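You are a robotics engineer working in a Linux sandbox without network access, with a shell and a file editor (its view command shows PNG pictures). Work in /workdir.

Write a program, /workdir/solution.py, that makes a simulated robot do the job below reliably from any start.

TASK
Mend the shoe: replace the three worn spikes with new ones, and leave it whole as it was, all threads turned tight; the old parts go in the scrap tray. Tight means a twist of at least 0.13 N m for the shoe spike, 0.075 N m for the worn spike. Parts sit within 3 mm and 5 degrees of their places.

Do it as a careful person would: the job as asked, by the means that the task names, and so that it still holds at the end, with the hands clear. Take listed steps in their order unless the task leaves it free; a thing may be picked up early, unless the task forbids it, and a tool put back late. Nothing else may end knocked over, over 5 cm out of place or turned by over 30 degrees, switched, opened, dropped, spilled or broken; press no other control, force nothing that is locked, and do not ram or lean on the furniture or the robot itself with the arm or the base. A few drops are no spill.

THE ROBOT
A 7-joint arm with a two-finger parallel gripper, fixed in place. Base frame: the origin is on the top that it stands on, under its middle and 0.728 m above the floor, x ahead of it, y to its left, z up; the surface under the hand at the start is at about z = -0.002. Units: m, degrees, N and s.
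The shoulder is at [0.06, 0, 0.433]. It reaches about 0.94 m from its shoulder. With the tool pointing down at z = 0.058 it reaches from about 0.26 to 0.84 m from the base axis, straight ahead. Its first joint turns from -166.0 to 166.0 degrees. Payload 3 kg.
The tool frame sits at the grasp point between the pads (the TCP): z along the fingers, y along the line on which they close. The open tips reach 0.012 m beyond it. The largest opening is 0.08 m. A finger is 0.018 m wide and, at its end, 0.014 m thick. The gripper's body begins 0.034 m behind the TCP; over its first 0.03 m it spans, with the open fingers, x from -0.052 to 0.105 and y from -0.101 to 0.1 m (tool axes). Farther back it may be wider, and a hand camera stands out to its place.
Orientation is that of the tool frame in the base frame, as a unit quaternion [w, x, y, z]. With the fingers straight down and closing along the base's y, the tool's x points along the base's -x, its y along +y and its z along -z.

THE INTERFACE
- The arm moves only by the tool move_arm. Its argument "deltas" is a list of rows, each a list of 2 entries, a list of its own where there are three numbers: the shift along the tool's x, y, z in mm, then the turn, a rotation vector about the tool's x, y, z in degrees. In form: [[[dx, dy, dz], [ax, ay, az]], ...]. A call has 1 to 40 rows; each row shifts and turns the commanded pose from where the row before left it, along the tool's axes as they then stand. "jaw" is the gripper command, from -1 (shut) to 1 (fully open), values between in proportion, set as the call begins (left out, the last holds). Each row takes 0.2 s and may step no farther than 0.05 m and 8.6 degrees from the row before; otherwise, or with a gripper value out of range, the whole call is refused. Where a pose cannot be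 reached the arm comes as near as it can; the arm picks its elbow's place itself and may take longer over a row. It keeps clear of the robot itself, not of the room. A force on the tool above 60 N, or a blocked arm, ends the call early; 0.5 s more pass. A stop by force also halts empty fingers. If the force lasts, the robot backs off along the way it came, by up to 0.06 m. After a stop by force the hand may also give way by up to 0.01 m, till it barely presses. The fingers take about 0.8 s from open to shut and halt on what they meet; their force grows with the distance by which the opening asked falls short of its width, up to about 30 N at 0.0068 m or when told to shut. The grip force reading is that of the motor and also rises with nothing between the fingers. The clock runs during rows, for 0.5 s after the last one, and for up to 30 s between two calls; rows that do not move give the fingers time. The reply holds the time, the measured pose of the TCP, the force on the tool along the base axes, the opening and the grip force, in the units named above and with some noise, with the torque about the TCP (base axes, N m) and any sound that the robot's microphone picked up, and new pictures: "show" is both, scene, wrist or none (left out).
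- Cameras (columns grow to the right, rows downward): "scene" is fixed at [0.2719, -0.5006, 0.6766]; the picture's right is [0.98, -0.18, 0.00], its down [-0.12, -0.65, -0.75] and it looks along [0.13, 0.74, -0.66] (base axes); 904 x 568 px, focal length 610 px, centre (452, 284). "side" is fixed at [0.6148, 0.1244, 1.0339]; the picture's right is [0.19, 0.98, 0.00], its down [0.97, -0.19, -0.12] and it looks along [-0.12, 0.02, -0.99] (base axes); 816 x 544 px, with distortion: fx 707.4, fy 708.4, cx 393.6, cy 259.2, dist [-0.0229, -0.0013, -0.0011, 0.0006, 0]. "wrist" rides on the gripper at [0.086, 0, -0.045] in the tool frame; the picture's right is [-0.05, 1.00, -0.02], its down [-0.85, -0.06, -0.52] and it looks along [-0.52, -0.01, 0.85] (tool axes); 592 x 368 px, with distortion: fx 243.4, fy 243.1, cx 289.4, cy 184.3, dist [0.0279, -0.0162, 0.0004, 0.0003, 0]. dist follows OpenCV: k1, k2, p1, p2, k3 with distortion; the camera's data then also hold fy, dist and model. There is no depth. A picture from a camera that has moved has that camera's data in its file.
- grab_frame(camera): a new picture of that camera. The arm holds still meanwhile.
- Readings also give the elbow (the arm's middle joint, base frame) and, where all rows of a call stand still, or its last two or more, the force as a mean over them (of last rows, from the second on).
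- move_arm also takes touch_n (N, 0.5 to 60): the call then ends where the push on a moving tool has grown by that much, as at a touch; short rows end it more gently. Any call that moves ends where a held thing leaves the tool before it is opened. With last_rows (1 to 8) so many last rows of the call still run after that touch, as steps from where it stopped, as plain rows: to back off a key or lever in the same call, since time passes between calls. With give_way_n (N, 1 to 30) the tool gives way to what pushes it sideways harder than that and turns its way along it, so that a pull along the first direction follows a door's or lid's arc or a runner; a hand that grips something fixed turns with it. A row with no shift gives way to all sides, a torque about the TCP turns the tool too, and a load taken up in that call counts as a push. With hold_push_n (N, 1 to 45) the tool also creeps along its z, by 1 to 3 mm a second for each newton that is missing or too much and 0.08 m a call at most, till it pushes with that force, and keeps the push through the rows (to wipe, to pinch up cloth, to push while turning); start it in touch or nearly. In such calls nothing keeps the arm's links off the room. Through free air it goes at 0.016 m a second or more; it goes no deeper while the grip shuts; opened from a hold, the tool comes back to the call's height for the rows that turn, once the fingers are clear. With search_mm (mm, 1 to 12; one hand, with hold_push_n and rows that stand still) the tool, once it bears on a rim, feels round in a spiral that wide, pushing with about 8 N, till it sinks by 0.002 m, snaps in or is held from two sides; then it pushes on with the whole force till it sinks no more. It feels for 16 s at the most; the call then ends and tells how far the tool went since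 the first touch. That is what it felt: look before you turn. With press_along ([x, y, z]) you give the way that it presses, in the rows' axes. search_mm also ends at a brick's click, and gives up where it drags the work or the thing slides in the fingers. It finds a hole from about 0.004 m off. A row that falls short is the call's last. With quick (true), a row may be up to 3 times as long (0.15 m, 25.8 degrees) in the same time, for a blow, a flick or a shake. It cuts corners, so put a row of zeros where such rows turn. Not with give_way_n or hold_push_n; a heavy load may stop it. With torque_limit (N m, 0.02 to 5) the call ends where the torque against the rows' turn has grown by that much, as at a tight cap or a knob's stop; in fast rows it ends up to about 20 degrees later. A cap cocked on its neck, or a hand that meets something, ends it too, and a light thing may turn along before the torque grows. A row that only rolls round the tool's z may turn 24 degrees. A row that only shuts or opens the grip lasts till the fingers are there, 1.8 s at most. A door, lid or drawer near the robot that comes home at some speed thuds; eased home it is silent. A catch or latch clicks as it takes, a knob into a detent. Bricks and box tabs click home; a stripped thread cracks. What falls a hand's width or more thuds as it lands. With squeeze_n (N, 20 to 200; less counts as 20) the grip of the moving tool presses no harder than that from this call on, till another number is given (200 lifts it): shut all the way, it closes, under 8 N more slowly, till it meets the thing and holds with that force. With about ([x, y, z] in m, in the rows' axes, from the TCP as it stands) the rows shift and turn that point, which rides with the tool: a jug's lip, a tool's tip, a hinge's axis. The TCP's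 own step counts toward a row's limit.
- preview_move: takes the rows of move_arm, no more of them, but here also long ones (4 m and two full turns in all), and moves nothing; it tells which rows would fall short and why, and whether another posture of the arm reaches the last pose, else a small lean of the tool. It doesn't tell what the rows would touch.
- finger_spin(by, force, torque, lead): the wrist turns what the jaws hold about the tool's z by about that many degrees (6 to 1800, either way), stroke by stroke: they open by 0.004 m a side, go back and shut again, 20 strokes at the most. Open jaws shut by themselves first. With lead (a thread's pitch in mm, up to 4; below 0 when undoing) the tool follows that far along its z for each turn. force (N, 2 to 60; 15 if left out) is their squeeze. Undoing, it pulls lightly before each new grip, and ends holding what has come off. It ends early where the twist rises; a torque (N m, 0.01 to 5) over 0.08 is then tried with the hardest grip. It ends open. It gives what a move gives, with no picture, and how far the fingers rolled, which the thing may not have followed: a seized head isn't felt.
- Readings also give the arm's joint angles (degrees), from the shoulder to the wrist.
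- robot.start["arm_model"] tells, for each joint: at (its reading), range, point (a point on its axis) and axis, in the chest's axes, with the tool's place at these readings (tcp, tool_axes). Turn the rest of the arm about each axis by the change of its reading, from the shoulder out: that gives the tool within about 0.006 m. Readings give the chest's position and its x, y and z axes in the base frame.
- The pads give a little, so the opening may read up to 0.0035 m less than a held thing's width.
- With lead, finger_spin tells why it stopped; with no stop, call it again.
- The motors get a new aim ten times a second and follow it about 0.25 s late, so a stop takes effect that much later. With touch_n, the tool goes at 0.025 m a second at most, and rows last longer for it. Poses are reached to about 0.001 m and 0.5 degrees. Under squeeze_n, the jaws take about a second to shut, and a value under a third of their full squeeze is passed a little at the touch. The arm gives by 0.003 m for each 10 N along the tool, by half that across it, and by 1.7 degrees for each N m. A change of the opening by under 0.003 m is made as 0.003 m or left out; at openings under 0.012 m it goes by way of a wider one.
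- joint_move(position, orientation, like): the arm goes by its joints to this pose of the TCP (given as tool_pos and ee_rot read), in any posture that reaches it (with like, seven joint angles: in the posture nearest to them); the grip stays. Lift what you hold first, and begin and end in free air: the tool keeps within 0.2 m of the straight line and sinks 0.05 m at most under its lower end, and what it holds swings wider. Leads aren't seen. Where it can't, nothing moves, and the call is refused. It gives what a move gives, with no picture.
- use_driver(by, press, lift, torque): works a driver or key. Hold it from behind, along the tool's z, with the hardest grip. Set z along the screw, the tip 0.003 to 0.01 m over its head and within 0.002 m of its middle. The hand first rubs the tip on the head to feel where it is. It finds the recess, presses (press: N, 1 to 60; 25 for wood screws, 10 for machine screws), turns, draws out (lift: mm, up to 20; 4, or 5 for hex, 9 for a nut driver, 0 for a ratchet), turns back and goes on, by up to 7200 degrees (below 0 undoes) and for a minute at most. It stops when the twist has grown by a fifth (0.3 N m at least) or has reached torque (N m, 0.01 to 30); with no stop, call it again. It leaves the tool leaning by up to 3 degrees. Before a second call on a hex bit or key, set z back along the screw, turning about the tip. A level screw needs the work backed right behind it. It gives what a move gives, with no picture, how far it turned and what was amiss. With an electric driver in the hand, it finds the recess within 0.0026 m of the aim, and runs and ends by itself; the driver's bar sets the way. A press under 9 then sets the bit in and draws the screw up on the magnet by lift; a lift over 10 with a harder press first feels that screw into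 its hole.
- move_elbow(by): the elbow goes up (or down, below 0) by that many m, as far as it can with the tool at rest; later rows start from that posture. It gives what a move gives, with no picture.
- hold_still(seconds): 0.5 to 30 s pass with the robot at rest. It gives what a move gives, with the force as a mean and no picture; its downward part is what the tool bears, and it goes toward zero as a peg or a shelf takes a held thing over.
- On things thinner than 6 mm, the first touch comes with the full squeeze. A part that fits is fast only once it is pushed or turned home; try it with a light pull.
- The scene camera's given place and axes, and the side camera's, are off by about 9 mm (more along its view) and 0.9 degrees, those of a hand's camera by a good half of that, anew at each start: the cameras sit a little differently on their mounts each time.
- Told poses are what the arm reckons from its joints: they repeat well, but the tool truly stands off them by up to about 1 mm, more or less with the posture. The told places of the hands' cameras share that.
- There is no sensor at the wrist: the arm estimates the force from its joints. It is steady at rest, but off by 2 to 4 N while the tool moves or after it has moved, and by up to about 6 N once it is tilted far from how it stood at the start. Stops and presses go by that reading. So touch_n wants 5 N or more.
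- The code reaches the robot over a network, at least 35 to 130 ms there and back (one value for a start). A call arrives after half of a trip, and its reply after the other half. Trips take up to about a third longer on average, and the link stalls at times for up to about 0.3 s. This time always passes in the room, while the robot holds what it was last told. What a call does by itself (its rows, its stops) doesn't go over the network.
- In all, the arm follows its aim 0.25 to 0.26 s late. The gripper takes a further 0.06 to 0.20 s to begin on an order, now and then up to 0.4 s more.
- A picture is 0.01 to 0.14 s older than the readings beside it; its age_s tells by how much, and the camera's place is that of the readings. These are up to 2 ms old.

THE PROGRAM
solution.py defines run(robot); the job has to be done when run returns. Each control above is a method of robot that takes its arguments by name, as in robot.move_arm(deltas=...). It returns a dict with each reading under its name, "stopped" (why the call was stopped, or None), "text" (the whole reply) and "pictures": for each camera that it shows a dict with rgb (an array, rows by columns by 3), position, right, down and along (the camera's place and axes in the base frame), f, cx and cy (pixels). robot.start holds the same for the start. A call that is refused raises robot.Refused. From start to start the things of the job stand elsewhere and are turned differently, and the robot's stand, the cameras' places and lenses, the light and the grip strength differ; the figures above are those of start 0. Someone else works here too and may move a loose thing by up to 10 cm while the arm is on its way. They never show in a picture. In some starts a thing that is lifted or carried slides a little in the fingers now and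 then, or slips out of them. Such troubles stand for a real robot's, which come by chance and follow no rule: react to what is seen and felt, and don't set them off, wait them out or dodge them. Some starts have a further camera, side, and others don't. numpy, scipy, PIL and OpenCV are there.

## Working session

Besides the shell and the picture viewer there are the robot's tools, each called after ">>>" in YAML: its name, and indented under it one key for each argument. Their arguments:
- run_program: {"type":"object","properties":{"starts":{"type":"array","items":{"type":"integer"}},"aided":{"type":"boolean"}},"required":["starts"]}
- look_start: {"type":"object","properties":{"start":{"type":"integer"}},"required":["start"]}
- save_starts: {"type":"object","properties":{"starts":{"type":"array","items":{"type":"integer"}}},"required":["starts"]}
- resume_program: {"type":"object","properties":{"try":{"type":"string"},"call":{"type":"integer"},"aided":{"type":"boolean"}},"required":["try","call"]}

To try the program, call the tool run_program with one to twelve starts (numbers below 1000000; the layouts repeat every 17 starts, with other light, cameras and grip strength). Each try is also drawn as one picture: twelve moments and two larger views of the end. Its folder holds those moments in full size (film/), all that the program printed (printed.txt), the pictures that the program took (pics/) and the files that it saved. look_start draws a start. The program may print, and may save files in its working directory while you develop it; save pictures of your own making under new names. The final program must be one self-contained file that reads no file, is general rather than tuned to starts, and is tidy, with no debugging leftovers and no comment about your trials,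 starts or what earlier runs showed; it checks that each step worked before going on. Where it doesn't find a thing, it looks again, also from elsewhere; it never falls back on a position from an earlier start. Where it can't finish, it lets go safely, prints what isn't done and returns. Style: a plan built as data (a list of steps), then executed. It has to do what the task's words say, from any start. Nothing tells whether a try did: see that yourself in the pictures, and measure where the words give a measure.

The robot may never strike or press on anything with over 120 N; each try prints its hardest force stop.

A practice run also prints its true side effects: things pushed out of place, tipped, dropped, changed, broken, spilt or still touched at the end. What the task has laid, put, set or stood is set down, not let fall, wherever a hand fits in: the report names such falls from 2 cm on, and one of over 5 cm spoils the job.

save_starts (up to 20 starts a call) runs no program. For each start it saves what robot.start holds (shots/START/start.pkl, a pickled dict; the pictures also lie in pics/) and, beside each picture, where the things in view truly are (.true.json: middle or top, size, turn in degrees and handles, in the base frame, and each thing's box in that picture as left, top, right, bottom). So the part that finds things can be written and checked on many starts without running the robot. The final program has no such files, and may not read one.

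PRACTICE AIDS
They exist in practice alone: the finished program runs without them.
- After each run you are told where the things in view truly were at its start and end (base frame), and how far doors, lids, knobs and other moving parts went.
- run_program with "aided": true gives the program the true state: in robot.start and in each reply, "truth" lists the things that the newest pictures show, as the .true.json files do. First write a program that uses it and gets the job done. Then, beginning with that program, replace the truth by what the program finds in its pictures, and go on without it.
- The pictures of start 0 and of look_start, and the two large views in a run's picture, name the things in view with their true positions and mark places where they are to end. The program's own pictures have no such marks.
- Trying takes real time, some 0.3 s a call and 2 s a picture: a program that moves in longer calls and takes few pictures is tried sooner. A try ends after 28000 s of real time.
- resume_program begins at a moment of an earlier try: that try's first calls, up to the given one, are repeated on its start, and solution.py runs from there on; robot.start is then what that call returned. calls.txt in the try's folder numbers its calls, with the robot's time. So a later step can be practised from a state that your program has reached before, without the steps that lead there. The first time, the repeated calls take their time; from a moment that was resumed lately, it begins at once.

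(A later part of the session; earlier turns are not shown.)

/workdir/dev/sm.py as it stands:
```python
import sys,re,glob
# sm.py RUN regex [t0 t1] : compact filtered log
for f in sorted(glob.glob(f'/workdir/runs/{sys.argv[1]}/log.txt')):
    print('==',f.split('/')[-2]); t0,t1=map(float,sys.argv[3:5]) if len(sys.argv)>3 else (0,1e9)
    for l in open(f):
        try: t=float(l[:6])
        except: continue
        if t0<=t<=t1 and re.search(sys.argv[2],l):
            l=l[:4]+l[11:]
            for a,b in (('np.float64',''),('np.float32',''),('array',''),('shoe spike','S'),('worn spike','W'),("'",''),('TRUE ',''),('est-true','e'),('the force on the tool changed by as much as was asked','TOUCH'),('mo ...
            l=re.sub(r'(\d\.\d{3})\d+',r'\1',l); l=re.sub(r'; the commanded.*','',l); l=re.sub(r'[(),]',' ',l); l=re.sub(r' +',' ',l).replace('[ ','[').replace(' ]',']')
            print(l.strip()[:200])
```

>>> run_program:
  starts: [6,2,1,9,3,11,12,15,16,44]
  aided: true

```text
start 6: the program ran to its end; ended at 952 s after 508 calls; force stops 0; side effects: none; picture: runs/018_start6/film.png
truly, at the start (base frame, m): shoe spike middle [0.199, 0.34, 0.141], turned -131.0 degrees; shoe spike middle [0.209, 0.396, 0.141], turned -131.0 degrees; shoe spike middle [0.073, 0.351, 0.0], turned -63.0 degrees; shoe spike middle [0.244, 0.433, 0.141], turned -131.0 degrees; shoe spike middle [0.034, 0.323, 0.0], turned -144.0 degrees; shoe spike middle [0.179, 0.266, 0.0], turned -146.0 degrees; shoe spike middle [0.369, 0.497, 0.141], turned -131.0 degrees; worn spike middle [0.331, 0.529, 0.141], turned -131.0 degrees; worn spike middle [0.253, 0.357, 0.141], turned -131.0 degrees; worn spike middle [0.285, 0.398, 0.141], turned -131.0 degrees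; spike scrap top [0.414, 0.636, -0.004], turned -140.0 degrees
truly, at the end (base frame, m): shoe spike middle [0.199, 0.34, 0.141], turned -129.0 degrees; shoe spike middle [0.209, 0.396, 0.141], turned -130.0 degrees; shoe spike middle [0.285, 0.398, 0.141], turned 50.0 degrees; shoe spike middle [0.244, 0.433, 0.141], turned -130.0 degrees; shoe spike middle [0.253, 0.357, 0.141], turned 127.0 degrees; shoe spike middle [0.141, 0.235, 0.0], turned 127.0 degrees; shoe spike middle [0.369, 0.497, 0.141], turned -130.0 degrees; worn spike middle [0.44, 0.652, 0.004], turned -158.0 degrees; worn spike middle [0.415, 0.637, 0.004], turned 25.0 degrees; worn spike middle [0.4, 0.663, 0.004], turned -63.0 degrees; spike scrap top [0.414, 0.636, -0.004], turned -140.0 degrees; scrap tray middle [0.414, 0.636, 0.004], turned -140.0 degrees
Not done: start new spike 3 in its thread; turn new spike 3 tight
clock 951 cpu 149 real 1103 pics 81

start 2: the program ran to its end; ended at 1336 s after 796 calls; force stops 0; side effects: none; picture: runs/018_start2/film.png
truly, at the start (base frame, m): shoe spike middle [0.353, -0.521, 0.131], turned -84.0 degrees; shoe spike middle [0.552, -0.647, 0.003], turned -140.0 degrees; shoe spike middle [0.374, -0.475, 0.131], turned -84.0 degrees; shoe spike middle [0.319, -0.434, 0.131], turned -84.0 degrees; shoe spike middle [0.084, -0.332, 0.003], turned 27.0 degrees; shoe spike middle [0.308, -0.318, 0.131], turned -84.0 degrees; shoe spike middle [0.274, -0.565, 0.003], turned 101.0 degrees; worn spike middle [0.322, -0.481, 0.131], turned -84.0 degrees; worn spike middle [0.367, -0.429, 0.131], turned -84.0 degrees; worn spike middle [0.352, -0.313, 0.131], turned -84.0 degrees; spike scrap top [0.407, -0.219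, 0.0], turned -105.0 degrees
truly, at the end (base frame, m): 
The shoe is mended.
clock 1336 cpu 196 real 1499 pics 139

start 1: the program ran to its end; ended at 945 s after 450 calls; force stops 0; side effects: none; picture: runs/018_start1/film.png
truly, at the start (base frame, m): shoe spike middle [0.331, -0.208, -0.001], turned -14.0 degrees; shoe spike middle [0.616, -0.195, 0.152], turned -50.0 degrees; shoe spike middle [0.553, -0.309, -0.001], turned -73.0 degrees; shoe spike middle [0.581, -0.151, 0.152], turned -50.0 degrees; shoe spike middle [0.843, -0.069, -0.001], turned 154.0 degrees; shoe spike middle [0.493, -0.043, 0.152], turned -50.0 degrees; shoe spike middle [0.534, -0.008, 0.152], turned -50.0 degrees; worn spike middle [0.673, -0.215, 0.152], turned -50.0 degrees; worn spike middle [0.626, -0.113, 0.152], turned -50.0 degrees; worn spike middle [0.664, -0.155, 0.152], turned -50.0 degrees; spike scrap top [0.404, 0.135, -0.004], turned -34.0 degrees
truly, at the end (base frame, m): shoe spike middle [0.673, -0.215, 0.152], turned 33.0 degrees; shoe spike middle [0.616, -0.195, 0.152], turned -49.0 degrees; shoe spike middle [0.664, -0.155, 0.152], turned -56.0 degrees; shoe spike middle [0.581, -0.151, 0.152], turned -48.0 degrees; shoe spike middle [0.626, -0.113, 0.152], turned 177.0 degrees; shoe spike middle [0.493, -0.043, 0.152], turned -49.0 degrees; shoe spike middle [0.534, -0.008, 0.152], turned -49.0 degrees; worn spike middle [0.389, 0.109, 0.004], turned 43.0 degrees; worn spike middle [0.404, 0.136, 0.004], turned 79.0 degrees; worn spike middle [0.432, 0.121, 0.004], turned -55.0 degrees; spike scrap top [0.404, 0.135, -0.004], turned -34.0 degrees; scrap tray middle [0.404, 0.135, 0.004], turned -34.0 degrees
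The shoe is mended.
clock 945 cpu 131 real 1041 pics 75

start 9: the program ran to its end; ended at 1237 s after 684 calls; force stops 0; side effects: none; picture: runs/018_start9/film.png
truly, at the start (base frame, m): shoe spike middle [0.228, 0.308, 0.14], turned -131.0 degrees; shoe spike middle [0.237, 0.362, 0.14], turned -131.0 degrees; shoe spike middle [0.281, 0.325, 0.14], turned -131.0 degrees; shoe spike middle [0.272, 0.4, 0.14], turned -131.0 degrees; shoe spike middle [0.295, 0.221, 0.001], turned -165.0 degrees; shoe spike middle [0.081, 0.409, 0.001], turned 96.0 degrees; shoe spike middle [0.404, 0.36, 0.001], turned -178.0 degrees; worn spike middle [0.313, 0.365, 0.14], turned -131.0 degrees; worn spike middle [0.356, 0.495, 0.14], turned -131.0 degrees; worn spike middle [0.394, 0.463, 0.14], turned -131.0 degrees; spike scrap top [0.539, 0.604, -0.003], turned -144.0 degrees
truly, at the end (base frame, m): shoe spike middle [0.228, 0.308, 0.14], turned -130.0 degrees; shoe spike middle [0.237, 0.362, 0.14], turned -128.0 degrees; shoe spike middle [0.281, 0.325, 0.14], turned -129.0 degrees; shoe spike middle [0.272, 0.4, 0.14], turned -129.0 degrees; shoe spike middle [0.356, 0.495, 0.143], turned 64.0 degrees; shoe spike middle [0.394, 0.463, 0.14], turned 92.0 degrees; shoe spike middle [0.313, 0.365, 0.14], turned 85.0 degrees; worn spike middle [0.514, 0.62, 0.005], turned 24.0 degrees; worn spike middle [0.553, 0.581, 0.005], turned 31.0 degrees; worn spike middle [0.539, 0.605, 0.005], turned -140.0 degrees; spike scrap top [0.539, 0.604, -0.003], turned -143.0 degrees; spike block middle [0.148, 0.161, 0.0], turned 96.0 degrees
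Not done: start new spike 2 in its thread; turn new spike 2 tight
clock 1236 cpu 169 real 1362 pics 93

start 3: the program ran to its end; ended at 1307 s after 570 calls; force stops 0; side effects: none; picture: runs/018_start3/film.png
truly, at the start (base frame, m): shoe spike middle [0.559, 0.289, 0.138], turned 6.0 degrees; shoe spike middle [0.443, 0.083, 0.003], turned -72.0 degrees; shoe spike middle [0.511, 0.312, 0.138], turned 6.0 degrees; shoe spike middle [0.705, 0.421, 0.003], turned -147.0 degrees; shoe spike middle [0.461, 0.305, 0.138], turned 6.0 degrees; shoe spike middle [0.511, 0.491, 0.003], turned 95.0 degrees; shoe spike middle [0.338, 0.289, 0.138], turned 6.0 degrees; worn spike middle [0.517, 0.257, 0.138], turned 6.0 degrees; worn spike middle [0.467, 0.253, 0.138], turned 6.0 degrees; worn spike middle [0.343, 0.242, 0.138], turned 6.0 degrees; spike scrap top [0.172, 0.314, 0.0], turned -30.0 degrees
truly, at the end (base frame, m): shoe spike middle [0.559, 0.289, 0.138], turned 6.0 degrees; shoe spike middle [0.517, 0.257, 0.138], turned -4.0 degrees; shoe spike middle [0.511, 0.312, 0.138], turned 6.0 degrees; shoe spike middle [0.343, 0.242, 0.138], turned -115.0 degrees; shoe spike middle [0.461, 0.305, 0.138], turned 7.0 degrees; shoe spike middle [0.467, 0.253, 0.138], turned -178.0 degrees; shoe spike middle [0.338, 0.289, 0.138], turned 7.0 degrees; worn spike middle [0.172, 0.315, 0.007], turned 96.0 degrees; worn spike middle [0.157, 0.29, 0.007], turned -144.0 degrees; worn spike middle [0.186, 0.339, 0.007], turned 26.0 degrees; spike scrap top [0.172, 0.314, 0.0], turned -30.0 degrees; spike block middle [0.687, 0.275, 0.003], turned 143.0 degrees
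The shoe is mended.
clock 1307 cpu 159 real 1411 pics 81

start 11: the program ran to its end; ended at 980 s after 518 calls; force stops 0; side effects: none; picture: runs/018_start11/film.png
truly, at the start (base frame, m): shoe spike middle [0.467, 0.404, 0.152], turned 2.0 degrees; shoe spike middle [0.417, 0.37, 0.152], turned 2.0 degrees; shoe spike middle [0.729, 0.318, -0.001], turned 7.0 degrees; shoe spike middle [0.361, 0.37, 0.152], turned 2.0 degrees; shoe spike middle [0.672, 0.42, -0.001], turned -58.0 degrees; shoe spike middle [0.684, 0.514, -0.001], turned -59.0 degrees; shoe spike middle [0.219, 0.421, 0.152], turned 2.0 degrees; worn spike middle [0.358, 0.429, 0.152], turned 2.0 degrees; worn spike middle [0.414, 0.433, 0.152], turned 2.0 degrees; worn spike middle [0.221, 0.367, 0.152], turned 2.0 degrees; spike scrap top [0.036, 0.465, -0.004], turned 14.0 degrees; scrap tray middle [0.036, 0.465, 0.004], turned 14.0 degrees
truly, at the end (base frame, m): shoe spike middle [0.467, 0.404, 0.152], turned 4.0 degrees; shoe spike middle [0.417, 0.37, 0.152], turned 4.0 degrees; shoe spike middle [0.414, 0.433, 0.152], turned -161.0 degrees; shoe spike middle [0.361, 0.37, 0.152], turned 4.0 degrees; shoe spike middle [0.221, 0.367, 0.152], turned 135.0 degrees; shoe spike middle [0.358, 0.429, 0.152], turned 159.0 degrees; shoe spike middle [0.219, 0.421, 0.152], turned 4.0 degrees; worn spike middle [0.066, 0.466, 0.004], turned 26.0 degrees; worn spike middle [0.005, 0.466, 0.004], turned 23.0 degrees; worn spike middle [0.036, 0.466, 0.004], turned 5.0 degrees; spike scrap top [0.036, 0.466, -0.004], turned 14.0 degrees; scrap tray middle [0.036, 0.466, 0.004], turned 14.0 degrees
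The shoe is mended.
clock 980 cpu 168 real 1131 pics 88

start 12: the program ran to its end; ended at 984 s after 521 calls; force stops 0; side effects: none; picture: runs/018_start12/film.png
truly, at the start (base frame, m): shoe spike middle [0.739, 0.375, 0.004], turned 114.0 degrees; shoe spike middle [0.455, 0.289, 0.141], turned -2.0 degrees; shoe spike middle [0.516, 0.173, 0.004], turned 105.0 degrees; shoe spike middle [0.405, 0.293, 0.141], turned -2.0 degrees; shoe spike middle [0.406, 0.346, 0.141], turned -2.0 degrees; shoe spike middle [0.279, 0.3, 0.141], turned -2.0 degrees; shoe spike middle [0.74, 0.216, 0.004], turned -129.0 degrees; worn spike middle [0.503, 0.316, 0.141], turned -2.0 degrees; worn spike middle [0.457, 0.346, 0.141], turned -2.0 degrees; worn spike middle [0.281, 0.348, 0.141], turned -2.0 degrees; spike scrap top [0.35, 0.149, 0.001], turned -71.0 degrees; scrap tray middle [0.35, 0.149, 0.008], turned -71.0 degrees; spike block middle [0.663, 0.259, 0.004], turned 90.0 degrees
truly, at the end (base frame, m): shoe spike middle [0.281, 0.348, 0.141], turned -120.0 degrees; shoe spike middle [0.455, 0.289, 0.141], turned 0.0 degrees; shoe spike middle [0.457, 0.346, 0.141], turned 152.0 degrees; shoe spike middle [0.405, 0.293, 0.141], turned 1.0 degrees; shoe spike middle [0.406, 0.346, 0.141], turned 0.0 degrees; shoe spike middle [0.279, 0.3, 0.141], turned 0.0 degrees; shoe spike middle [0.503, 0.316, 0.141], turned -56.0 degrees; worn spike middle [0.35, 0.178, 0.008], turned 76.0 degrees; worn spike middle [0.35, 0.149, 0.008], turned 20.0 degrees; worn spike middle [0.325, 0.135, 0.008], turned -26.0 degrees; spike scrap top [0.35, 0.149, 0.001], turned -71.0 degrees; scrap tray middle [0.35, 0.149, 0.008], turned -71.0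 degrees; spike block middle [0.663, 0.259, 0.004], turned 90.0 degrees
The shoe is mended.
clock 984 cpu 144 real 1088 pics 89

start 15: the program ran to its end; ended at 1077 s after 609 calls; force stops 0; side effects: none; picture: runs/018_start15/film.png
truly, at the start (base frame, m): shoe spike middle [0.466, 0.228, 0.13], turned -5.0 degrees; shoe spike middle [0.614, 0.29, 0.004], turned 137.0 degrees; shoe spike middle [0.397, 0.103, 0.004], turned -128.0 degrees; shoe spike middle [0.376, 0.212, 0.13], turned -5.0 degrees; shoe spike middle [0.646, 0.147, 0.004], turned -140.0 degrees; shoe spike middle [0.261, 0.225, 0.13], turned -5.0 degrees; shoe spike middle [0.265, 0.269, 0.13], turned -5.0 degrees; worn spike middle [0.38, 0.26, 0.13], turned -5.0 degrees; worn spike middle [0.421, 0.206, 0.13], turned -5.0 degrees; worn spike middle [0.426, 0.258, 0.13], turned -5.0 degrees; spike scrap top [0.279, 0.106, 0.001], turned -104.0 degrees; scrap tray middle [0.279, 0.106, 0.008], turned -104.0 degrees; spike block middle [0.613, 0.337, 0.02], turned 157.0 degrees; lid middle [-0.044, 0.564, 0.166], turned 44.0 degrees
truly, at the end (base frame, m): shoe spike middle [0.466, 0.228, 0.13], turned -5.0 degrees; shoe spike middle [0.426, 0.258, 0.13], turned -141.0 degrees; shoe spike middle [0.421, 0.206, 0.13], turned -75.0 degrees; shoe spike middle [0.376, 0.212, 0.13], turned -5.0 degrees; shoe spike middle [0.38, 0.26, 0.13], turned 165.0 degrees; shoe spike middle [0.261, 0.225, 0.13], turned -4.0 degrees; shoe spike middle [0.265, 0.269, 0.13], turned -5.0 degrees; worn spike middle [0.293, 0.129, 0.008], turned 35.0 degrees; worn spike middle [0.28, 0.106, 0.008], turned 73.0 degrees; worn spike middle [0.28, 0.079, 0.008], turned 46.0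 degrees; spike scrap top [0.28, 0.106, 0.001], turned -104.0 degrees; scrap tray middle [0.28, 0.106, 0.008], turned -104.0 degrees; spike block middle [0.613, 0.337, 0.02], turned 157.0 degrees
^^^^^^^^^^^^^^^^^^^^^^^^^^^^^^^
AssertionError: dev cut-off

clock 1077 cpu 153 real 1118 pics 105

start 16: the program ran to its end; ended at 907 s after 468 calls; force stops 0; side effects: none; picture: runs/018_start16/film.png
truly, at the start (base frame, m): shoe spike middle [0.351, -0.155, 0.005], turned -120.0 degrees; shoe spike middle [0.42, 0.104, 0.145], turned -140.0 degrees; shoe spike middle [0.457, 0.06, 0.145], turned -140.0 degrees; shoe spike middle [0.388, -0.045, 0.005], turned 162.0 degrees; shoe spike middle [0.495, 0.095, 0.145], turned -140.0 degrees; shoe spike middle [0.265, -0.081, 0.005], turned 125.0 degrees; shoe spike middle [0.592, 0.179, 0.145], turned -140.0 degrees; worn spike middle [0.402, 0.051, 0.145], turned -140.0 degrees; worn spike middle [0.461, 0.136, 0.145], turned -140.0 degrees; worn spike middle [0.56, 0.217, 0.145], turned -140.0 degrees; spike scrap top [0.755, 0.319, 0.001], turned -97.0 degrees
truly, at the end (base frame, m): shoe spike middle [0.56, 0.217, 0.145], turned 49.0 degrees; shoe spike middle [0.42, 0.104, 0.145], turned -139.0 degrees; shoe spike middle [0.457, 0.06, 0.145], turned -138.0 degrees; shoe spike middle [0.402, 0.051, 0.145], turned -128.0 degrees; shoe spike middle [0.495, 0.095, 0.145], turned -138.0 degrees; shoe spike middle [0.461, 0.136, 0.145], turned -123.0 degrees; shoe spike middle [0.592, 0.179, 0.145], turned -139.0 degrees; worn spike middle [0.756, 0.291, 0.009], turned -163.0 degrees; worn spike middle [0.755, 0.349, 0.009], turned 175.0 degrees; worn spike middle [0.755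, 0.319, 0.009], turned 134.0 degrees; spike scrap top [0.755, 0.319, 0.001], turned -97.0 degrees; scrap tray middle [0.755, 0.319, 0.009], turned -97.0 degrees
The shoe is mended.
clock 907 cpu 147 real 1049 pics 76

start 44: the program ran to its end; ended at 1050 s after 538 calls; force stops 0; side effects: none; picture: runs/018_start44/film.png
truly, at the start (base frame, m): 
truly, at the end (base frame, m): shoe spike middle [0.349, 0.219, 0.136], turned -93.0 degrees; shoe spike middle [0.325, 0.267, 0.136], turned -92.0 degrees; shoe spike middle [0.344, 0.439, 0.136], turned 63.0 degrees; shoe spike middle [0.332, 0.316, 0.136], turned -94.0 degrees; shoe spike middle [0.381, 0.262, 0.136], turned 52.0 degrees; shoe spike middle [0.383, 0.312, 0.136], turned -67.0 degrees; shoe spike middle [0.392, 0.435, 0.136], turned -94.0 degrees; worn spike middle [0.42, 0.603, 0.005], turned -27.0 degrees; worn spike middle [0.404, 0.627, 0.005], turned -13.0 degrees; worn spike middle [0.434, 0.577, 0.005], turned -13.0 degrees; spike scrap top [0.419, 0.602, -0.002], turned -75.0 degrees; succulent middle [0.525, 0.291, 0.05], turned -116.0 degrees; scrap tray middle [0.419, 0.602, 0.005], turned -75.0 degrees
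The shoe is mended.
clock 1050 cpu 147 real 1110 pics 88
```

```bash
cd /workdir/dev; python sm.py '018_*' 'TROUBLE|leant|blocked|thud|crack|refused|no crossing' | cut -c1-170
```

```text
== 018_start1
== 018_start11
== 018_start12
752 TROUBLE start new spike 3 in its thread the new spike is not where it was expected
== 018_start15
791 ! {7} [0.646 0.145 0.208] [-35. 0. 0.] 0.0 [-3.4 0.6 -1.1] 0.17 [33 30 -20 115 16 38 24] heard: thud stopped in row 7: the held thing left the tool
794 TROUBLE start new spike 3 in its thread the spike slipped out of the fingers
868 ! {7} [0.619 0.137 0.208] [54. 0. -0.] 0.0 [-1.4 0.2 0.4] 0.13 [14 24 0 122 0 34 -54] heard: thud stopped in row 7: the held thing left the tool
871 TROUBLE start new spike 3 in its thread the spike slipped out of the fingers
1072 TROUBLE make sure that sound spike 2 is tight there is no room to turn the spike
1072 TROUBLE make sure that sound spike 2 is tight there is no room to turn the spike
1073 TROUBLE make sure that sound spike 2 is tight there is no room to turn the spike
1074 TROUBLE make sure that sound spike 2 is tight there is no room to turn the spike
1075 TROUBLE make sure that sound spike 2 is tight there is no room to turn the spike
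1076 TROUBLE make sure that sound spike 2 is tight there is no room to turn the spike
1077 TROUBLE make sure that sound spike 2 is tight there is no room to turn the spike
== 018_start16
== 018_start2
832 ! joint_move {position: [0.32 -0.48 0.21] orientation: [0.0 -0.41 0.91 0.0] like: [-61.5 21.0 -0.0 127.58 -0.04 31.4 -110.02]} [0.314 -0.501 0.207] [110. 0. -0.] 0.0 
835 TROUBLE start new spike 3 in its thread the spike slipped out of the fingers
916 ! joint_move {position: [0.32 -0.48 0.21] orientation: [0.0 -0.41 0.91 0.0] like: [-61.5 21.0 -0.0 127.58 -0.04 31.4 -110.02]} [0.206 -0.491 0.206] [82. 0. 0.] 0.0 [-
918 TROUBLE start new spike 3 in its thread the spike slipped out of the fingers
== 018_start3
== 018_start44
573 TROUBLE start new spike 2 in its thread the new spike has shifted in the fingers
== 018_start6
837 joint_move refused [0.594 62.967 0.203 110. 0. 0.] [63. 27. 0. 118. 0. 35. -110.]
837 no crossing [0.594 62.967 0.203 110. 0. 0.]
837 TROUBLE start new spike 3 in its thread there is no room to turn the spike
838 joint_move refused [0.594 62.967 0.203 110. 0. 0.] [63. 27. 0. 118. 0. 35. -110.]
838 no crossing [0.594 62.967 0.203 110. 0. 0.]
838 TROUBLE start new spike 3 in its thread there is no room to turn the spike
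840 joint_move refused [0.594 62.967 0.203 110. 0. 0.] [63. 27. 0. 118. 0. 35. -110.]
840 no crossing [0.594 62.967 0.203 110. 0. 0.]
840 TROUBLE start new spike 3 in its thread there is no room to turn the spike
842 joint_move refused [0.594 62.967 0.203 110. 0. 0.] [63. 27. 0. 118. 0. 35. -110.]
842 no crossing [0.594 62.967 0.203 110. 0. 0.]
842 TROUBLE start new spike 3 in its thread there is no room to turn the spike
844 joint_move refused [0.594 62.967 0.203 110. 0. 0.] [63. 27. 0. 118. 0. 35. -110.]
844 no crossing [0.594 62.967 0.203 110. 0. 0.]
844 TROUBLE start new spike 3 in its thread there is no room to turn the spike
846 joint_move refused [0.594 62.967 0.203 110. 0. 0.] [63. 27. 0. 118. 0. 35. -110.]
846 no crossing [0.594 62.967 0.203 110. 0. 0.]
846 TROUBLE start new spike 3 in its thread there is no room to turn the spike
848 joint_move refused [0.594 62.967 0.203 110. 0. 0.] [63. 27. 0. 118. 0. 35. -110.]
848 no crossing [0.594 62.967 0.203 110. 0. 0.]
848 TROUBLE start new spike 3 in its thread there is no room to turn the spike
850 joint_move refused [0.594 62.967 0.203 110. 0. 0.] [63. 27. 0. 118. 0. 35. -110.]
850 no crossing [0.594 62.967 0.203 110. 0. 0.]
850 TROUBLE start new spike 3 in its thread there is no room to turn the spike
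850 joint_move refused [0.48 98.578 0.203 25. 0. 0.] [99. 13. 0. 141. 0. 25. -25.]
850 no crossing [0.48 98.578 0.203 25. 0. 0.]
850 joint_move refused [0.48 98.578 0.203 10. 0. 0.] [99. 13. 0. 141. 0. 25. -10.]
850 no crossing [0.48 98.578 0.203 10. 0. 0.]
850 joint_move refused [0.48 98.578 0.203 40. 0. 0.] [99. 13. 0. 141. 0. 25. -40.]
850 no crossing [0.48 98.578 0.203 40. 0. 0.]
850 joint_move refused [0.48 98.578 0.203 -5. 0. 0.] [99. 13. 0. 141. 0. 25. 5.]
850 no crossing [0.48 98.578 0.203 -5. 0. 0.]
850 joint_move refused [0.48 98.578 0.203 55. 0. 0.] [99. 13. 0. 141. 0. 25. -55.]
850 no crossing [0.48 98.578 0.203 55. 0. 0.]
850 joint_move refused [0.48 98.578 0.203 -20. 0. 0.] [99. 13. 0. 141. 0. 25. 20.]
850 no crossing [0.48 98.578 0.203 -20. 0. 0.]
850 joint_move refused [0.48 98.578 0.203 70. 0. 0.] [99. 13. 0. 141. 0. 25. -70.]
850 no crossing [0.48 98.578 0.203 70. 0. 0.]
850 joint_move refused [0.48 98.578 0.203 -35. 0. 0.] [99. 13. 0. 141. 0. 25. 35.]
850 no crossing [0.48 98.578 0.203 -35. 0. 0.]
850 joint_move refused [0.48 98.578 0.203 85. 0. 0.] [99. 13. 0. 141. 0. 25. -85.]
850 no crossing [0.48 98.578 0.203 85. 0. 0.]
850 joint_move refused [0.48 98.578 0.203 -50. 0. 0.] [99. 13. -0. 141. -0. 25. 50.]
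850 no crossing [0.48 98.578 0.203 -50. 0. 0.]
850 joint_move refused [0.48 98.578 0.203 100. 0. 0.] [99. 13. 0. 141. 0. 25. -100.]
850 no crossing [0.48 98.578 0.203 100. 0. 0.]
850 joint_move refused [0.48 98.578 0.203 -65. 0. 0.] [99. 13. -0. 141. -0. 25. 65.]
850 no crossing [0.48 98.578 0.203 -65. 0. 0.]
850 joint_move refused [0.48 98.578 0.203 115. 0. 0.] [99. 13. 0. 141. 0. 25. -115.]
850 no crossing [0.48 98.578 0.203 115. 0. 0.]
850 joint_move refused [0.48 98.578 0.203 -80. 0. 0.] [99. 13. -0. 141. -0. 25. 80.]
850 no crossing [0.48 98.578 0.203 -80. 0. 0.]
850 joint_move refused [0.48 98.578 0.203 130. 0. 0.] [99. 13. -0. 141. 0. 25. -130.]
850 no crossing [0.48 98.578 0.203 130. 0. 0.]
857 joint_move refused [0.48 98.578 0.203 25. 0. 0.] [99. 13. 0. 141. 0. 25. -25.]
857 no crossing [0.48 98.578 0.203 25. 0. 0.]
857 joint_move refused [0.48 98.578 0.203 10. 0. 0.] [99. 13. 0. 141. 0. 25. -10.]
857 no crossing [0.48 98.578 0.203 10. 0. 0.]
857 joint_move refused [0.48 98.578 0.203 40. 0. 0.] [99. 13. 0. 141. 0. 25. -40.]
857 no crossing [0.48 98.578 0.203 40. 0. 0.]
857 joint_move refused [0.48 98.578 0.203 -5. 0. 0.] [99. 13. 0. 141. 0. 25. 5.]
857 no crossing [0.48 98.578 0.203 -5. 0. 0.]
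857 joint_move refused [0.48 98.578 0.203 55. 0. 0.] [99. 13. 0. 141. 0. 25. -55.]
857 no crossing [0.48 98.578 0.203 55. 0. 0.]
857 joint_move refused [0.48 98.578 0.203 -20. 0. 0.] [99. 13. 0. 141. 0. 25. 20.]
857 no crossing [0.48 98.578 0.203 -20. 0. 0.]
857 joint_move refused [0.48 98.578 0.203 70. 0. 0.] [99. 13. 0. 141. 0. 25. -70.]
857 no crossing [0.48 98.578 0.203 70. 0. 0.]
857 joint_move refused [0.48 98.578 0.203 -35. 0. 0.] [99. 13. 0. 141. 0. 25. 35.]
857 no crossing [0.48 98.578 0.203 -35. 0. 0.]
857 joint_move refused [0.48 98.578 0.203 85. 0. 0.] [99. 13. 0. 141. 0. 25. -85.]
857 no crossing [0.48 98.578 0.203 85. 0. 0.]
857 joint_move refused [0.48 98.578 0.203 -50. 0. 0.] [99. 13. -0. 141. -0. 25. 50.]
857 no crossing [0.48 98.578 0.203 -50. 0. 0.]
857 joint_move refused [0.48 98.578 0.203 100. 0. 0.] [99. 13. 0. 141. 0. 25. -100.]
857 no crossing [0.48 98.578 0.203 100. 0. 0.]
857 joint_move refused [0.48 98.578 0.203 -65. 0. 0.] [99. 13. -0. 141. -0. 25. 65.]
857 no crossing [0.48 98.578 0.203 -65. 0. 0.]
857 joint_move refused [0.48 98.578 0.203 115. 0. 0.] [99. 13. 0. 141. 0. 25. -115.]
857 no crossing [0.48 98.578 0.203 115. 0. 0.]
857 joint_move refused [0.48 98.578 0.203 -80. 0. 0.] [99. 13. -0. 141. -0. 25. 80.]
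857 no crossing [0.48 98.578 0.203 -80. 0. 0.]
857 joint_move refused [0.48 98.578 0.203 -95. 0. 0.] [99. 13. -0. 141. -0. 25. 95.]
857 no crossing [0.48 98.578 0.203 -95. 0. 0.]
864 ! {1 jaw: -0.17} [0.173 0.320 0.203] [10. -0. 0.] 0.032 [-0.7 2.6 0.8] 0.05 [41 20 36 136 156 -30 -164] heard: thud
== 018_start9
759 TROUBLE start new spike 2 in its thread the arm did not get to its place stopped in row 5: TOUCH
763 TROUBLE start new spike 2 in its thread the arm did not get to its place stopped in row 1: TOUCH
767 TROUBLE start new spike 2 in its thread the arm did not get to its place stopped in row 1: TOUCH
770 TROUBLE start new spike 2 in its thread the arm did not get to its place stopped in row 1: TOUCH
774 TROUBLE start new spike 2 in its thread the arm did not get to its place stopped in row 1: TOUCH
778 TROUBLE start new spike 2 in its thread the arm did not get to its place stopped in row 1: TOUCH
782 TROUBLE start new spike 2 in its thread the arm did not get to its place stopped in row 1: TOUCH
786 TROUBLE start new spike 2 in its thread the arm did not get to its place stopped in row 1: TOUCH
```

```bash
cd /workdir/dev; python sm.py 018_start6 '^(?!.*(picture|refused|crossing))' 755 838 | cut -c1-190; python sm.py 018_start9 '^(?!.*(picture|refused|crossing))' 725 768 | cut -c1-200
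```

```text
== 018_start6
757 . {8} [0.379 0.582 0.231] [71. 22. -0.] 0.033 [0.2 2.8 -0.4] -0.15 [53 40 16 91 -34 64 -48]
758 . {1} [0.379 0.582 0.231] [71. 21. -0.] 0.033 [0.7 2.8 -1.0] -0.14 [53 40 16 91 -34 64 -47]
760 . {8} [0.376 0.579 0.231] [128. 21. 0.] 0.033 [1.0 2.8 -0.2] -0.12 [43 33 22 108 -50 38 -89]
761 . {1} [0.376 0.579 0.231] [128. 21. 0.] 0.033 [0.6 2.6 -0.6] -0.11 [43 33 22 108 -50 38 -89]
764 . joint_move {position: [0.38 0.57 0.23] orientation: [-0.1 0.82 0.53 0.16] like: [60.4 28.32 1.17 119.16 5.65 11.3 -189.89]} [0.376 0.574 0.231] [185. 21. 0.] 0.033 [-0.4 0.3 -3.0] -0.1
765 . {1} [0.375 0.574 0.231] [184. 21. 0.] 0.033 [-0.5 0.3 -3.0] -0.16 [57 28 4 119 0 11 -186]
765 tray [0.414 0.636 -0.006] 0.056 40 holds 3.5
765 STEP start new spike 3 in its thread
775 . joint_move {position: [0.18 0.28 0.23] orientation: [0.07 0.91 -0.36 0.17] like: [73.13 -11.68 -0.34 165.85 -30.76 39.72 -37.9]} [0.181 0.279 0.231] [71. 21. 0.] 0.033 [0.9 0.2 -0.4] -
776 . {1} [0.181 0.279 0.231] [71. 21. -0.] 0.033 [0.9 0.1 -0.6] -0.04 [73 -12 0 166 -31 40 -38]
778 . {8} [0.186 0.277 0.231] [14. 21. 0.] 0.033 [1.3 1.6 0.3] -0.11 [68 -7 -1 159 -6 49 -8]
779 . {1} [0.186 0.277 0.231] [14. 21. 0.] 0.033 [1.3 1.6 0.3] -0.12 [68 -7 -1 159 -6 49 -8]
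781 . {8} [0.187 0.272 0.231] [-42. 21. -0.] 0.033 [-0.9 1.1 1.0] -0.07 [67 -9 -8 162 16 46 24]
782 . {1} [0.187 0.272 0.231] [-42. 21. -0.] 0.033 [-1.0 1.2 0.9] -0.06 [67 -9 -8 162 16 46 24]
785 . {8} [0.184 0.268 0.231] [-99. 21. 0.] 0.033 [1.1 0.0 -0.6] 0.0 [66 -17 -6 173 44 29 55]
786 . {1} [0.184 0.268 0.231] [-99. 22. 0.] 0.033 [0.9 -0.4 -0.3] -0.03 [66 -17 -6 173 44 29 55]
786 find_spare [0.178 0.266 0.003] [[0.179 0.266 0.001] 4]
786 spare S [0.179 0.266 0.0] e [0.2 0.1 -1.2] tilt 0 yaw -146.0 0.024
786 centred S [0.179 0.266 0.0] e [0.1 0.1 0.7] tilt 0 yaw -146.0 0.024
790 . {1 jaw: -0.17} [0.184 0.268 0.231] [-99. 22. 0.] 0.033 [0.9 -0.3 -0.4] -0.04 [66 -17 -6 173 44 29 55]
793 . {1 jaw: 1.0} [0.184 0.268 0.231] [-99. 22. 0.] 0.079 [0.9 -0.3 -0.4] -0.03 [66 -17 -6 173 44 29 55]
798 . {1 jaw: -0.17} [0.184 0.268 0.231] [-99. 22. 0.] 0.032 [0.9 -0.4 -0.4] -0.02 [66 -17 -6 173 44 29 55]
801 . {1 jaw: 1.0} [0.184 0.268 0.231] [-99. 22. 0.] 0.079 [0.9 -0.4 -0.4] -0.05 [66 -17 -6 173 44 29 55]
801 ranked 61.0 [0.202 0.261 0.009] [19. -10. 0.] room 0.003
809 . joint_move {position: [0.31 0.26 0.2] orientation: [0.0 -0.65 0.76 0.0] like: [46.01 -0.78 0.0 162.85 0.11 17.92 -34.91]} [0.312 0.261 0.203] [35. 0. 0.] 0.079 [0.5 -0.4 -0.9] -0.05 [5
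810 . {2} [0.312 0.261 0.203] [35. -10. 0.] 0.079 [0.0 1.3 -0.2] -0.01 [58 0 -7 165 39 8 -67]
818 . {9 touch_n: 12} [0.203 0.261 0.038] [19. -10. -0.] 0.079 [-0.5 1.4 -1.5] -0.22 [81 36 -10 145 148 13 -155]
819 . {1} [0.203 0.261 0.038] [19. -10. -0.] 0.079 [-0.1 0.7 -1.9] -0.21 [81 36 -10 145 148 13 -155]
819 see 0.981 off [-1.9 0.4 0.1] in line [-0.8 0.1 -0.9] axis [-0.148 -0.028 -0.988]
819 match S [0.179 0.266 0.0] e [-1.9 0.3 1.3] tilt 0 yaw -146.0 0.024
821 . {1 touch_n: 12} [0.201 0.261 0.025] [19. -10. 0.] 0.079 [-0.6 1.7 -1.4] -0.08 [82 39 -10 144 148 15 -155]
822 . {1 touch_n: 12} [0.202 0.260 0.010] [19. -10. 0.] 0.079 [-0.3 0.4 -0.5] -0.12 [82 42 -11 142 149 16 -155]
824 . {1 jaw: -1} [0.202 0.260 0.010] [20. -10. 0.] 0.022 [0.6 -0.1 0.3] -0.03 [82 42 -10 142 148 16 -155]
826 . {2 touch_n: 12} [0.201 0.260 0.040] [19. -10. -0.] 0.022 [0.4 1.0 -1.7] -0.08 [82 36 -10 145 147 13 -154]
827 . {1} [0.201 0.261 0.040] [19. -10. -0.] 0.022 [0.4 1.0 -1.6] -0.08 [82 36 -10 145 147 13 -154]
827 see 0.979 off [-3.6 -0.2 2.2] in line [0.1 -0.2 0.2] axis [-0.164 0.033 -0.985]
827 match S [0.202 0.262 0.03] e [-4.2 -0.1 2.] tilt 1 yaw -144.0 0.024
827 held S [0.202 0.262 0.03] e [-0.4 -0.1 -0.1] tilt 1 yaw -144.0 0.024
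827 go_over 10 22 [25. 25. 25. 25. 25. 25. 25. 25. 25. 25. 25. 25. 25. 25. 25. 25. 25. 25. 25. 25. 25. 25. 25. 25. 25. 25. 25. 25. 25. 25. 25. 25.]
835 . {7 touch_n: 12} [0.152 0.259 0.202] [10. -0. 0.] 0.022 [0.9 2.7 0.0] -0.3 [25 14 53 149 153 -25 -159]
837 . {3} [0.173 0.321 0.203] [10. -0. 0.] 0.022 [0.8 0.9 0.6] -0.01 [33 22 46 137 148 -31 -156]
837 TROUBLE start new spike 3 in its thread there is no room to turn the spike
837 STEP start new spike 3 in its thread
838 . {1} [0.173 0.320 0.203] [10. -0. 0.] 0.022 [0.8 0.9 0.6] -0.04 [33 22 46 137 148 -31 -156]
838 see 0.923 off [-2.7 0.3 2.] in line [0.2 0.3 0.4] axis [-0.150 -0.003 -0.988]
838 match S [0.173 0.321 0.192] e [-3.2 -0.5 0.8] tilt 10 yaw -145.0 0.024
838 held S [0.173 0.321 0.192] e [-0.3 -0.5 -0.8] tilt 10 yaw -145.0 0.024
838 go_over 10 22 [25. 25. 25. 25. 25. 25. 25. 25. 25. 25. 25. 25. 25. 25. 25. 25. 25. 25. 25. 25. 25. 25. 25. 25. 25. 25. 25. 25. 25. 25. 25. 25.]
838 TROUBLE start new spike 3 in its thread there is no room to turn the spike
838 STEP start new spike 3 in its thread
== 018_start9
726 . {1 touch_n: 12} [0.356 0.495 0.159] [-70. -6. -0.] 0.021 [-1.9 -1.8 2.3] 0.0 [64 30 -4 122 -7 26 77]
728 ! {13 touch_n: 6} [0.355 0.495 0.153] [-70. -6. -0.] 0.021 [0.7 0.3 1.3] -0.18 [64 31 -5 122 -7 26 77] stopped in row 6: TOUCH
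728 touch S [0.356 0.495 0.144] e [0. 0.1 -4.8] tilt 0 yaw 96.0 0.023
728 touch height [-0.000 -0.000 0.004]
729 . {4} [0.355 0.495 0.154] [-100. -5. -0.] 0.021 [0.9 -2.2 3.0] -0.06 [70 32 -10 120 0 30 102]
729 turned S [0.356 0.495 0.145] e [0. 0.1 -5.8] tilt 0 yaw 66.0 0.023
732 . {9 touch_n: 12} [0.356 0.495 0.162] [-99. -5. -0.] 0.021 [-0.2 0.2 2.4] -0.24 [70 31 -10 120 0 31 102]
733 . {4 touch_n: 12} [0.355 0.495 0.159] [-71. -5. 0.] 0.021 [0.1 -2.0 2.5] -0.09 [64 30 -4 122 -6 26 77]
735 ! {14 touch_n: 6} [0.356 0.495 0.153] [-70. -5. -0.] 0.021 [-1.2 -3.0 2.1] 0.04 [64 31 -4 122 -6 26 77] stopped in row 7: TOUCH
735 touch S [0.356 0.495 0.143] e [0. 0.1 -3.8] tilt 0 yaw 96.0 0.023
735 touch height [0. -0.000 0.004]
752 ! {10 hold_push_n: 8 search_mm: 4} [0.355 0.495 0.152] [-69. -5. -0.] 0.021 [-4.4 -12.8 17.5] -0.01 [64 31 -4 121 -7 26 76] the tool went since the first touch: [0.000 0.0 -0.000]
754 . {5} [0.355 0.495 0.152] [-100. -5. -0.] 0.021 [-6.0 -10.9 16.1] -0.05 [70 32 -10 119 0 30 102]
754 turned S [0.356 0.495 0.143] e [0. 0.1 -3.8] tilt 0 yaw 64.0 0.023
756 . {9 touch_n: 12} [0.355 0.495 0.152] [-100. -5. -0.] 0.021 [-2.9 -1.5 -2.7] -0.08 [70 32 -10 119 0 30 102]
758 ! {5 touch_n: 12} [0.355 0.495 0.152] [-82. -5. -0.] 0.021 [-3.0 -6.0 -0.8] -0.22 [67 32 -7 121 -4 28 88] stopped in row 5: TOUCH
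759 . {3} [0.355 0.495 0.152] [-100. -5. -0.] 0.021 [-1.7 -5.6 -0.8] -0.02 [70 32 -10 120 0 30 102]
759 TROUBLE start new spike 2 in its thread the arm did not get to its place stopped in row 5: TOUCH
759 STEP start new spike 2 in its thread
760 . {1} [0.355 0.495 0.152] [-100. -5. -0.] 0.021 [-1.7 -5.5 -0.8] -0.02 [70 32 -10 120 0 30 102]
760 see 0.835 off [4.6 -0.3 -5.1] in line [-1. -0.3 -1.8] axis [0.723 -0.225 -0.652]
760 match S [0.356 0.495 0.143] e [4.6 -0.2 -4.7] tilt 0 yaw 64.0 0.023
760 held S [0.356 0.495 0.143] e [-1. -0.2 -1.5] tilt 0 yaw 64.0 0.023
760 ranked 3.6 [0.176 0.651 0.010] [55. 45. 0.] room 0.025
762 ! {3 touch_n: 12} [0.355 0.495 0.152] [-100. -5. -0.] 0.021 [-1.4 -5.2 -0.2] 0.01 [70 32 -10 120 0 30 102] stopped in row 1: TOUCH
763 . {1} [0.355 0.495 0.152] [-100. -5. -0.] 0.021 [-1.4 -5.1 -0.3] -0.01 [70 32 -10 120 0 30 102]
763 TROUBLE start new spike 2 in its thread the arm did not get to its place stopped in row 1: TOUCH
763 STEP start new spike 2 in its thread
763 . {1} [0.355 0.495 0.152] [-100. -5. -0.] 0.021 [-1.3 -5.1 -0.3] -0.01 [70 32 -10 120 0 30 102]
763 see 0.834 off [4.7 -0.3 -5.2] in line [-1.1 -0.3 -1.9] axis [0.713 -0.235 -0.659]
763 match S [0.356 0.495 0.143] e [4.7 -0.2 -4.8] tilt 0 yaw 64.0 0.023
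763 held S [0.356 0.495 0.143] e [-1.1 -0.2 -1.5] tilt 0 yaw 64.0 0.023
763 ranked 3.4 [0.176 0.649 0.010] [85. 45. 0.] room 0.025
766 ! {3 touch_n: 12} [0.355 0.495 0.152] [-100. -5. -0.] 0.021 [-1.1 -4.8 0.2] 0.0 [70 32 -10 120 0 30 102] stopped in row 1: TOUCH
767 . {1} [0.355 0.495 0.152] [-100. -5. -0.] 0.021 [-0.9 -4.7 0.0] 0.0 [70 32 -10 120 0 30 102]
767 TROUBLE start new spike 2 in its thread the arm did not get to its place stopped in row 1: TOUCH
767 STEP start new spike 2 in its thread
767 . {1} [0.355 0.495 0.152] [-100. -5. -0.] 0.021 [-1.0 -4.6 0.1] -0.01 [70 32 -10 120 0 30 102]
767 see 0.832 off [4.8 -0.3 -5.3] in line [-1.1 -0.4 -2.] axis [0.707 -0.238 -0.665]
767 match S [0.356 0.495 0.143] e [4.8 -0.2 -5.] tilt 0 yaw 64.0 0.023
767 held S [0.356 0.495 0.143] e [-1.1 -0.2 -1.6] tilt 0 yaw 64.0 0.023
767 ranked 3.2 [0.176 0.648 0.010] [100. 45. 0.] room 0.025
```

```bash
cd /workdir/dev; python sm.py 018_start15 'go_over|find_spare|TROUBLE|see |set down|chart' 700 1073 | cut -c1-220;  python sm.py 018_start12 'find_spare|TROUBLE|see |TRUE|ranked' 720 790 | cut -c1-200; python sm.py 018_start44 'find_spare|TROUBLE|see |TRUE (m|h|set)|ranked' 520 660 | cut -c1-200
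```

```text
== 018_start15
719 set down W [0.293 0.129 0.008] e [0.4 0.2 1.] tilt 0 yaw 35.0 0.021
771 find_spare [0.646 0.146 0.008] [[0.646 0.146 0.005] 6]
781 see 0.987 off [0.2 -0.2 -1.8] in line [-0.8 -0.2 -0.8] axis [0.087 0.002 -0.996]
788 see 0.976 off [2.4 -0.1 -1.7] in line [-0.1 -0. -0.2] axis [-0.038 -0.002 -0.999]
788 go_over 10 22 [3. 3. 3. 3. 3. 3. 3. 3. 3. 3. 3. 3. 3. 3. 3. 3. 3. 3. 3. 3. 3. 3. 3. 3. 3. 3. 3. 3. 3. 3. 3. 3.]
794 TROUBLE start new spike 3 in its thread the spike slipped out of the fingers
840 find_spare [0.617 0.131 0.003] [[0.617 0.131 0.001] 6]
850 see 0.995 off [0.4 0. -0.6] in line [-0. 0. -0.] axis [-0.125 0.003 0.992]
857 see 0.999 off [2.6 0.1 -2.1] in line [-0.1 0.1 -0.2] axis [-0.728 0.002 0.685]
863 see 0.991 off [1.6 -0.3 -0.8] in line [0.2 -0.2 0.2] axis [-0.714 -0.017 0.699]
871 TROUBLE start new spike 3 in its thread the spike slipped out of the fingers
919 find_spare [0.640 0.196 0.006] [[0.640 0.196 0.005] 6]
936 see 0.986 off [-0. -0.2 -2.3] in line [-1.2 -0.2 -1.2] axis [0.089 -0.002 -0.996]
944 see 0.981 off [1.6 0.1 -1.1] in line [-0. 0.1 -0.] axis [-0.023 0.002 -0.999]
944 go_over 10 22 [3. 3. 3. 3. 3. 3. 3. 3. 3. 3. 3. 3. 3. 3. 3. 3. 3. 3. 3. 3. 3. 3. 3. 3. 3. 3. 3. 3. 3. 3. 3. 3.]
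957 see 0.933 off [-2.1 -0.1 1.4] in line [0. -0.1 0.] axis [-0.048 -0.006 -0.998]
968 go_over 10 22 [3. 3. 3. 3. 3. 3. 3. 3. 3. 3. 3. 3. 3. 3. 3. 3. 3. 3. 3. 3. 3. 3. 3. 3. 3. 3. 3. 3. 3. 3. 3. 3.]
1037 see 0.984 off [-0.8 0.4 -0.5] in line [-0.6 0.4 -0.6] axis [0.035 0.052 -0.998]
1038 go_over 11 20 [4. 19. 25. 25. 23. 9. 0. 0. 0. 0. 11. 25. 25. 25. 25. 25. 25. 25. 25. 25. 25. 21. 9. 0. 0. 0. 0. 0. 0. 11. 24. 25.]
1070 see 0.985 off [2.6 -0. -3.2] in line [-0.3 -0. -0.3] axis [0.065 0.033 -0.997]
1072 go_over 15 27 [0. -1. -1. 0. 0. -1. 0. 0. 0. 0. 0. 0. 0. 0. -1. 0. 0. 0. 0. 0. 0. 0. 0. 0. 0. 0. 0. 0. 0. 0. 0. 0.]
1072 TROUBLE make sure that sound spike 2 is tight there is no room to turn the spike
1072 go_over 15 27 [0. -1. -1. 0. 0. -1. 0. 0. 0. 0. 0. 0. 0. 0. -1. 0. 0. 0. 0. 0. 0. 0. 0. 0. 0. 0. 0. 0. 0. 0. 0. 0.]
1072 TROUBLE make sure that sound spike 2 is tight there is no room to turn the spike
== 018_start12
735 find_spare [0.739 0.214 0.007] [[0.740 0.214 0.003] 6]
735 spare S [0.74 0.216 0.004] e [0.5 -1.1 -3.3] tilt 0 yaw -129.0 0.023
735 centred S [0.74 0.216 0.004] e [0.4 -1. -0.1] tilt 0 yaw -129.0 0.023
742 ranked 5.2 [0.740 0.214 0.012] [-20. 0. 0.] room 0.025
752 see 0.0 off [5.8 -2.9 5.4] in line [6. -2.9 5.2] axis [-0.566 0.739 -0.363]
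752 match S [0.737 0.161 0.004] e [4.4 51.2 8.5] tilt 0 yaw -130.0 0.023
752 TROUBLE start new spike 3 in its thread the new spike is not where it was expected
772 find_spare [0.740 0.214 0.003] [[0.737 0.159 0.003] 6]
== 018_start44
544 find_spare [0.488 0.028 0.005] [[0.487 0.027 0.002] 6 [0.270 0.215 0.001] 4]
552 ranked 0.0 [0.487 0.027 0.009] [25. 0. 0.] room 0.025
559 see 0.984 off [-0.1 0.4 -1.6] in line [-0.9 0.3 -1.] axis [0.067 0.005 -0.997]
566 see 0.978 off [-2.8 -0.1 1.3] in line [-0.1 0. -0.2] axis [0.016 0.014 -0.999]
573 see 0.936 off [-0.1 -0.2 -0.8] in line [-0.4 -0.2 -0.6] axis [-0.020 0.127 -0.991]
573 match S [0.382 0.261 0.167] e [-1.1 -0.4 -0.7] tilt 0 yaw 64.0 0.023
573 held S [0.382 0.261 0.167] e [-1.3 -0.4 -0.5] tilt 0 yaw 64.0 0.023
573 TROUBLE start new spike 2 in its thread the new spike has shifted in the fingers
575 see 0.936 off [-0.7 -0.1 -0.1] in line [-0.2 -0.1 -0.4] axis [-0.026 0.095 -0.995]
575 match S [0.382 0.261 0.167] e [-1.6 -0.4 -0.2] tilt 0 yaw 64.0 0.023
575 held S [0.382 0.261 0.167] e [-1.2 -0.3 -0.4] tilt 0 yaw 64.0 0.023
577 see 0.936 off [-0.1 -0.1 -0.5] in line [-0.2 -0.1 -0.4] axis [-0.033 0.094 -0.995]
577 match S [0.382 0.261 0.167] e [-1.1 -0.3 -0.6] tilt 0 yaw 64.0 0.023
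577 held S [0.382 0.261 0.167] e [-1.2 -0.3 -0.5] tilt 0 yaw 64.0 0.023
654 see 0.983 off [1.7 -0.1 -3.] in line [-0.7 -0.3 -0.9] axis [0.067 0.006 -0.997]
654 match S [0.381 0.262 0.136] e [2.1 0.4 -2.5] tilt 0 yaw 52.0 0.023
```

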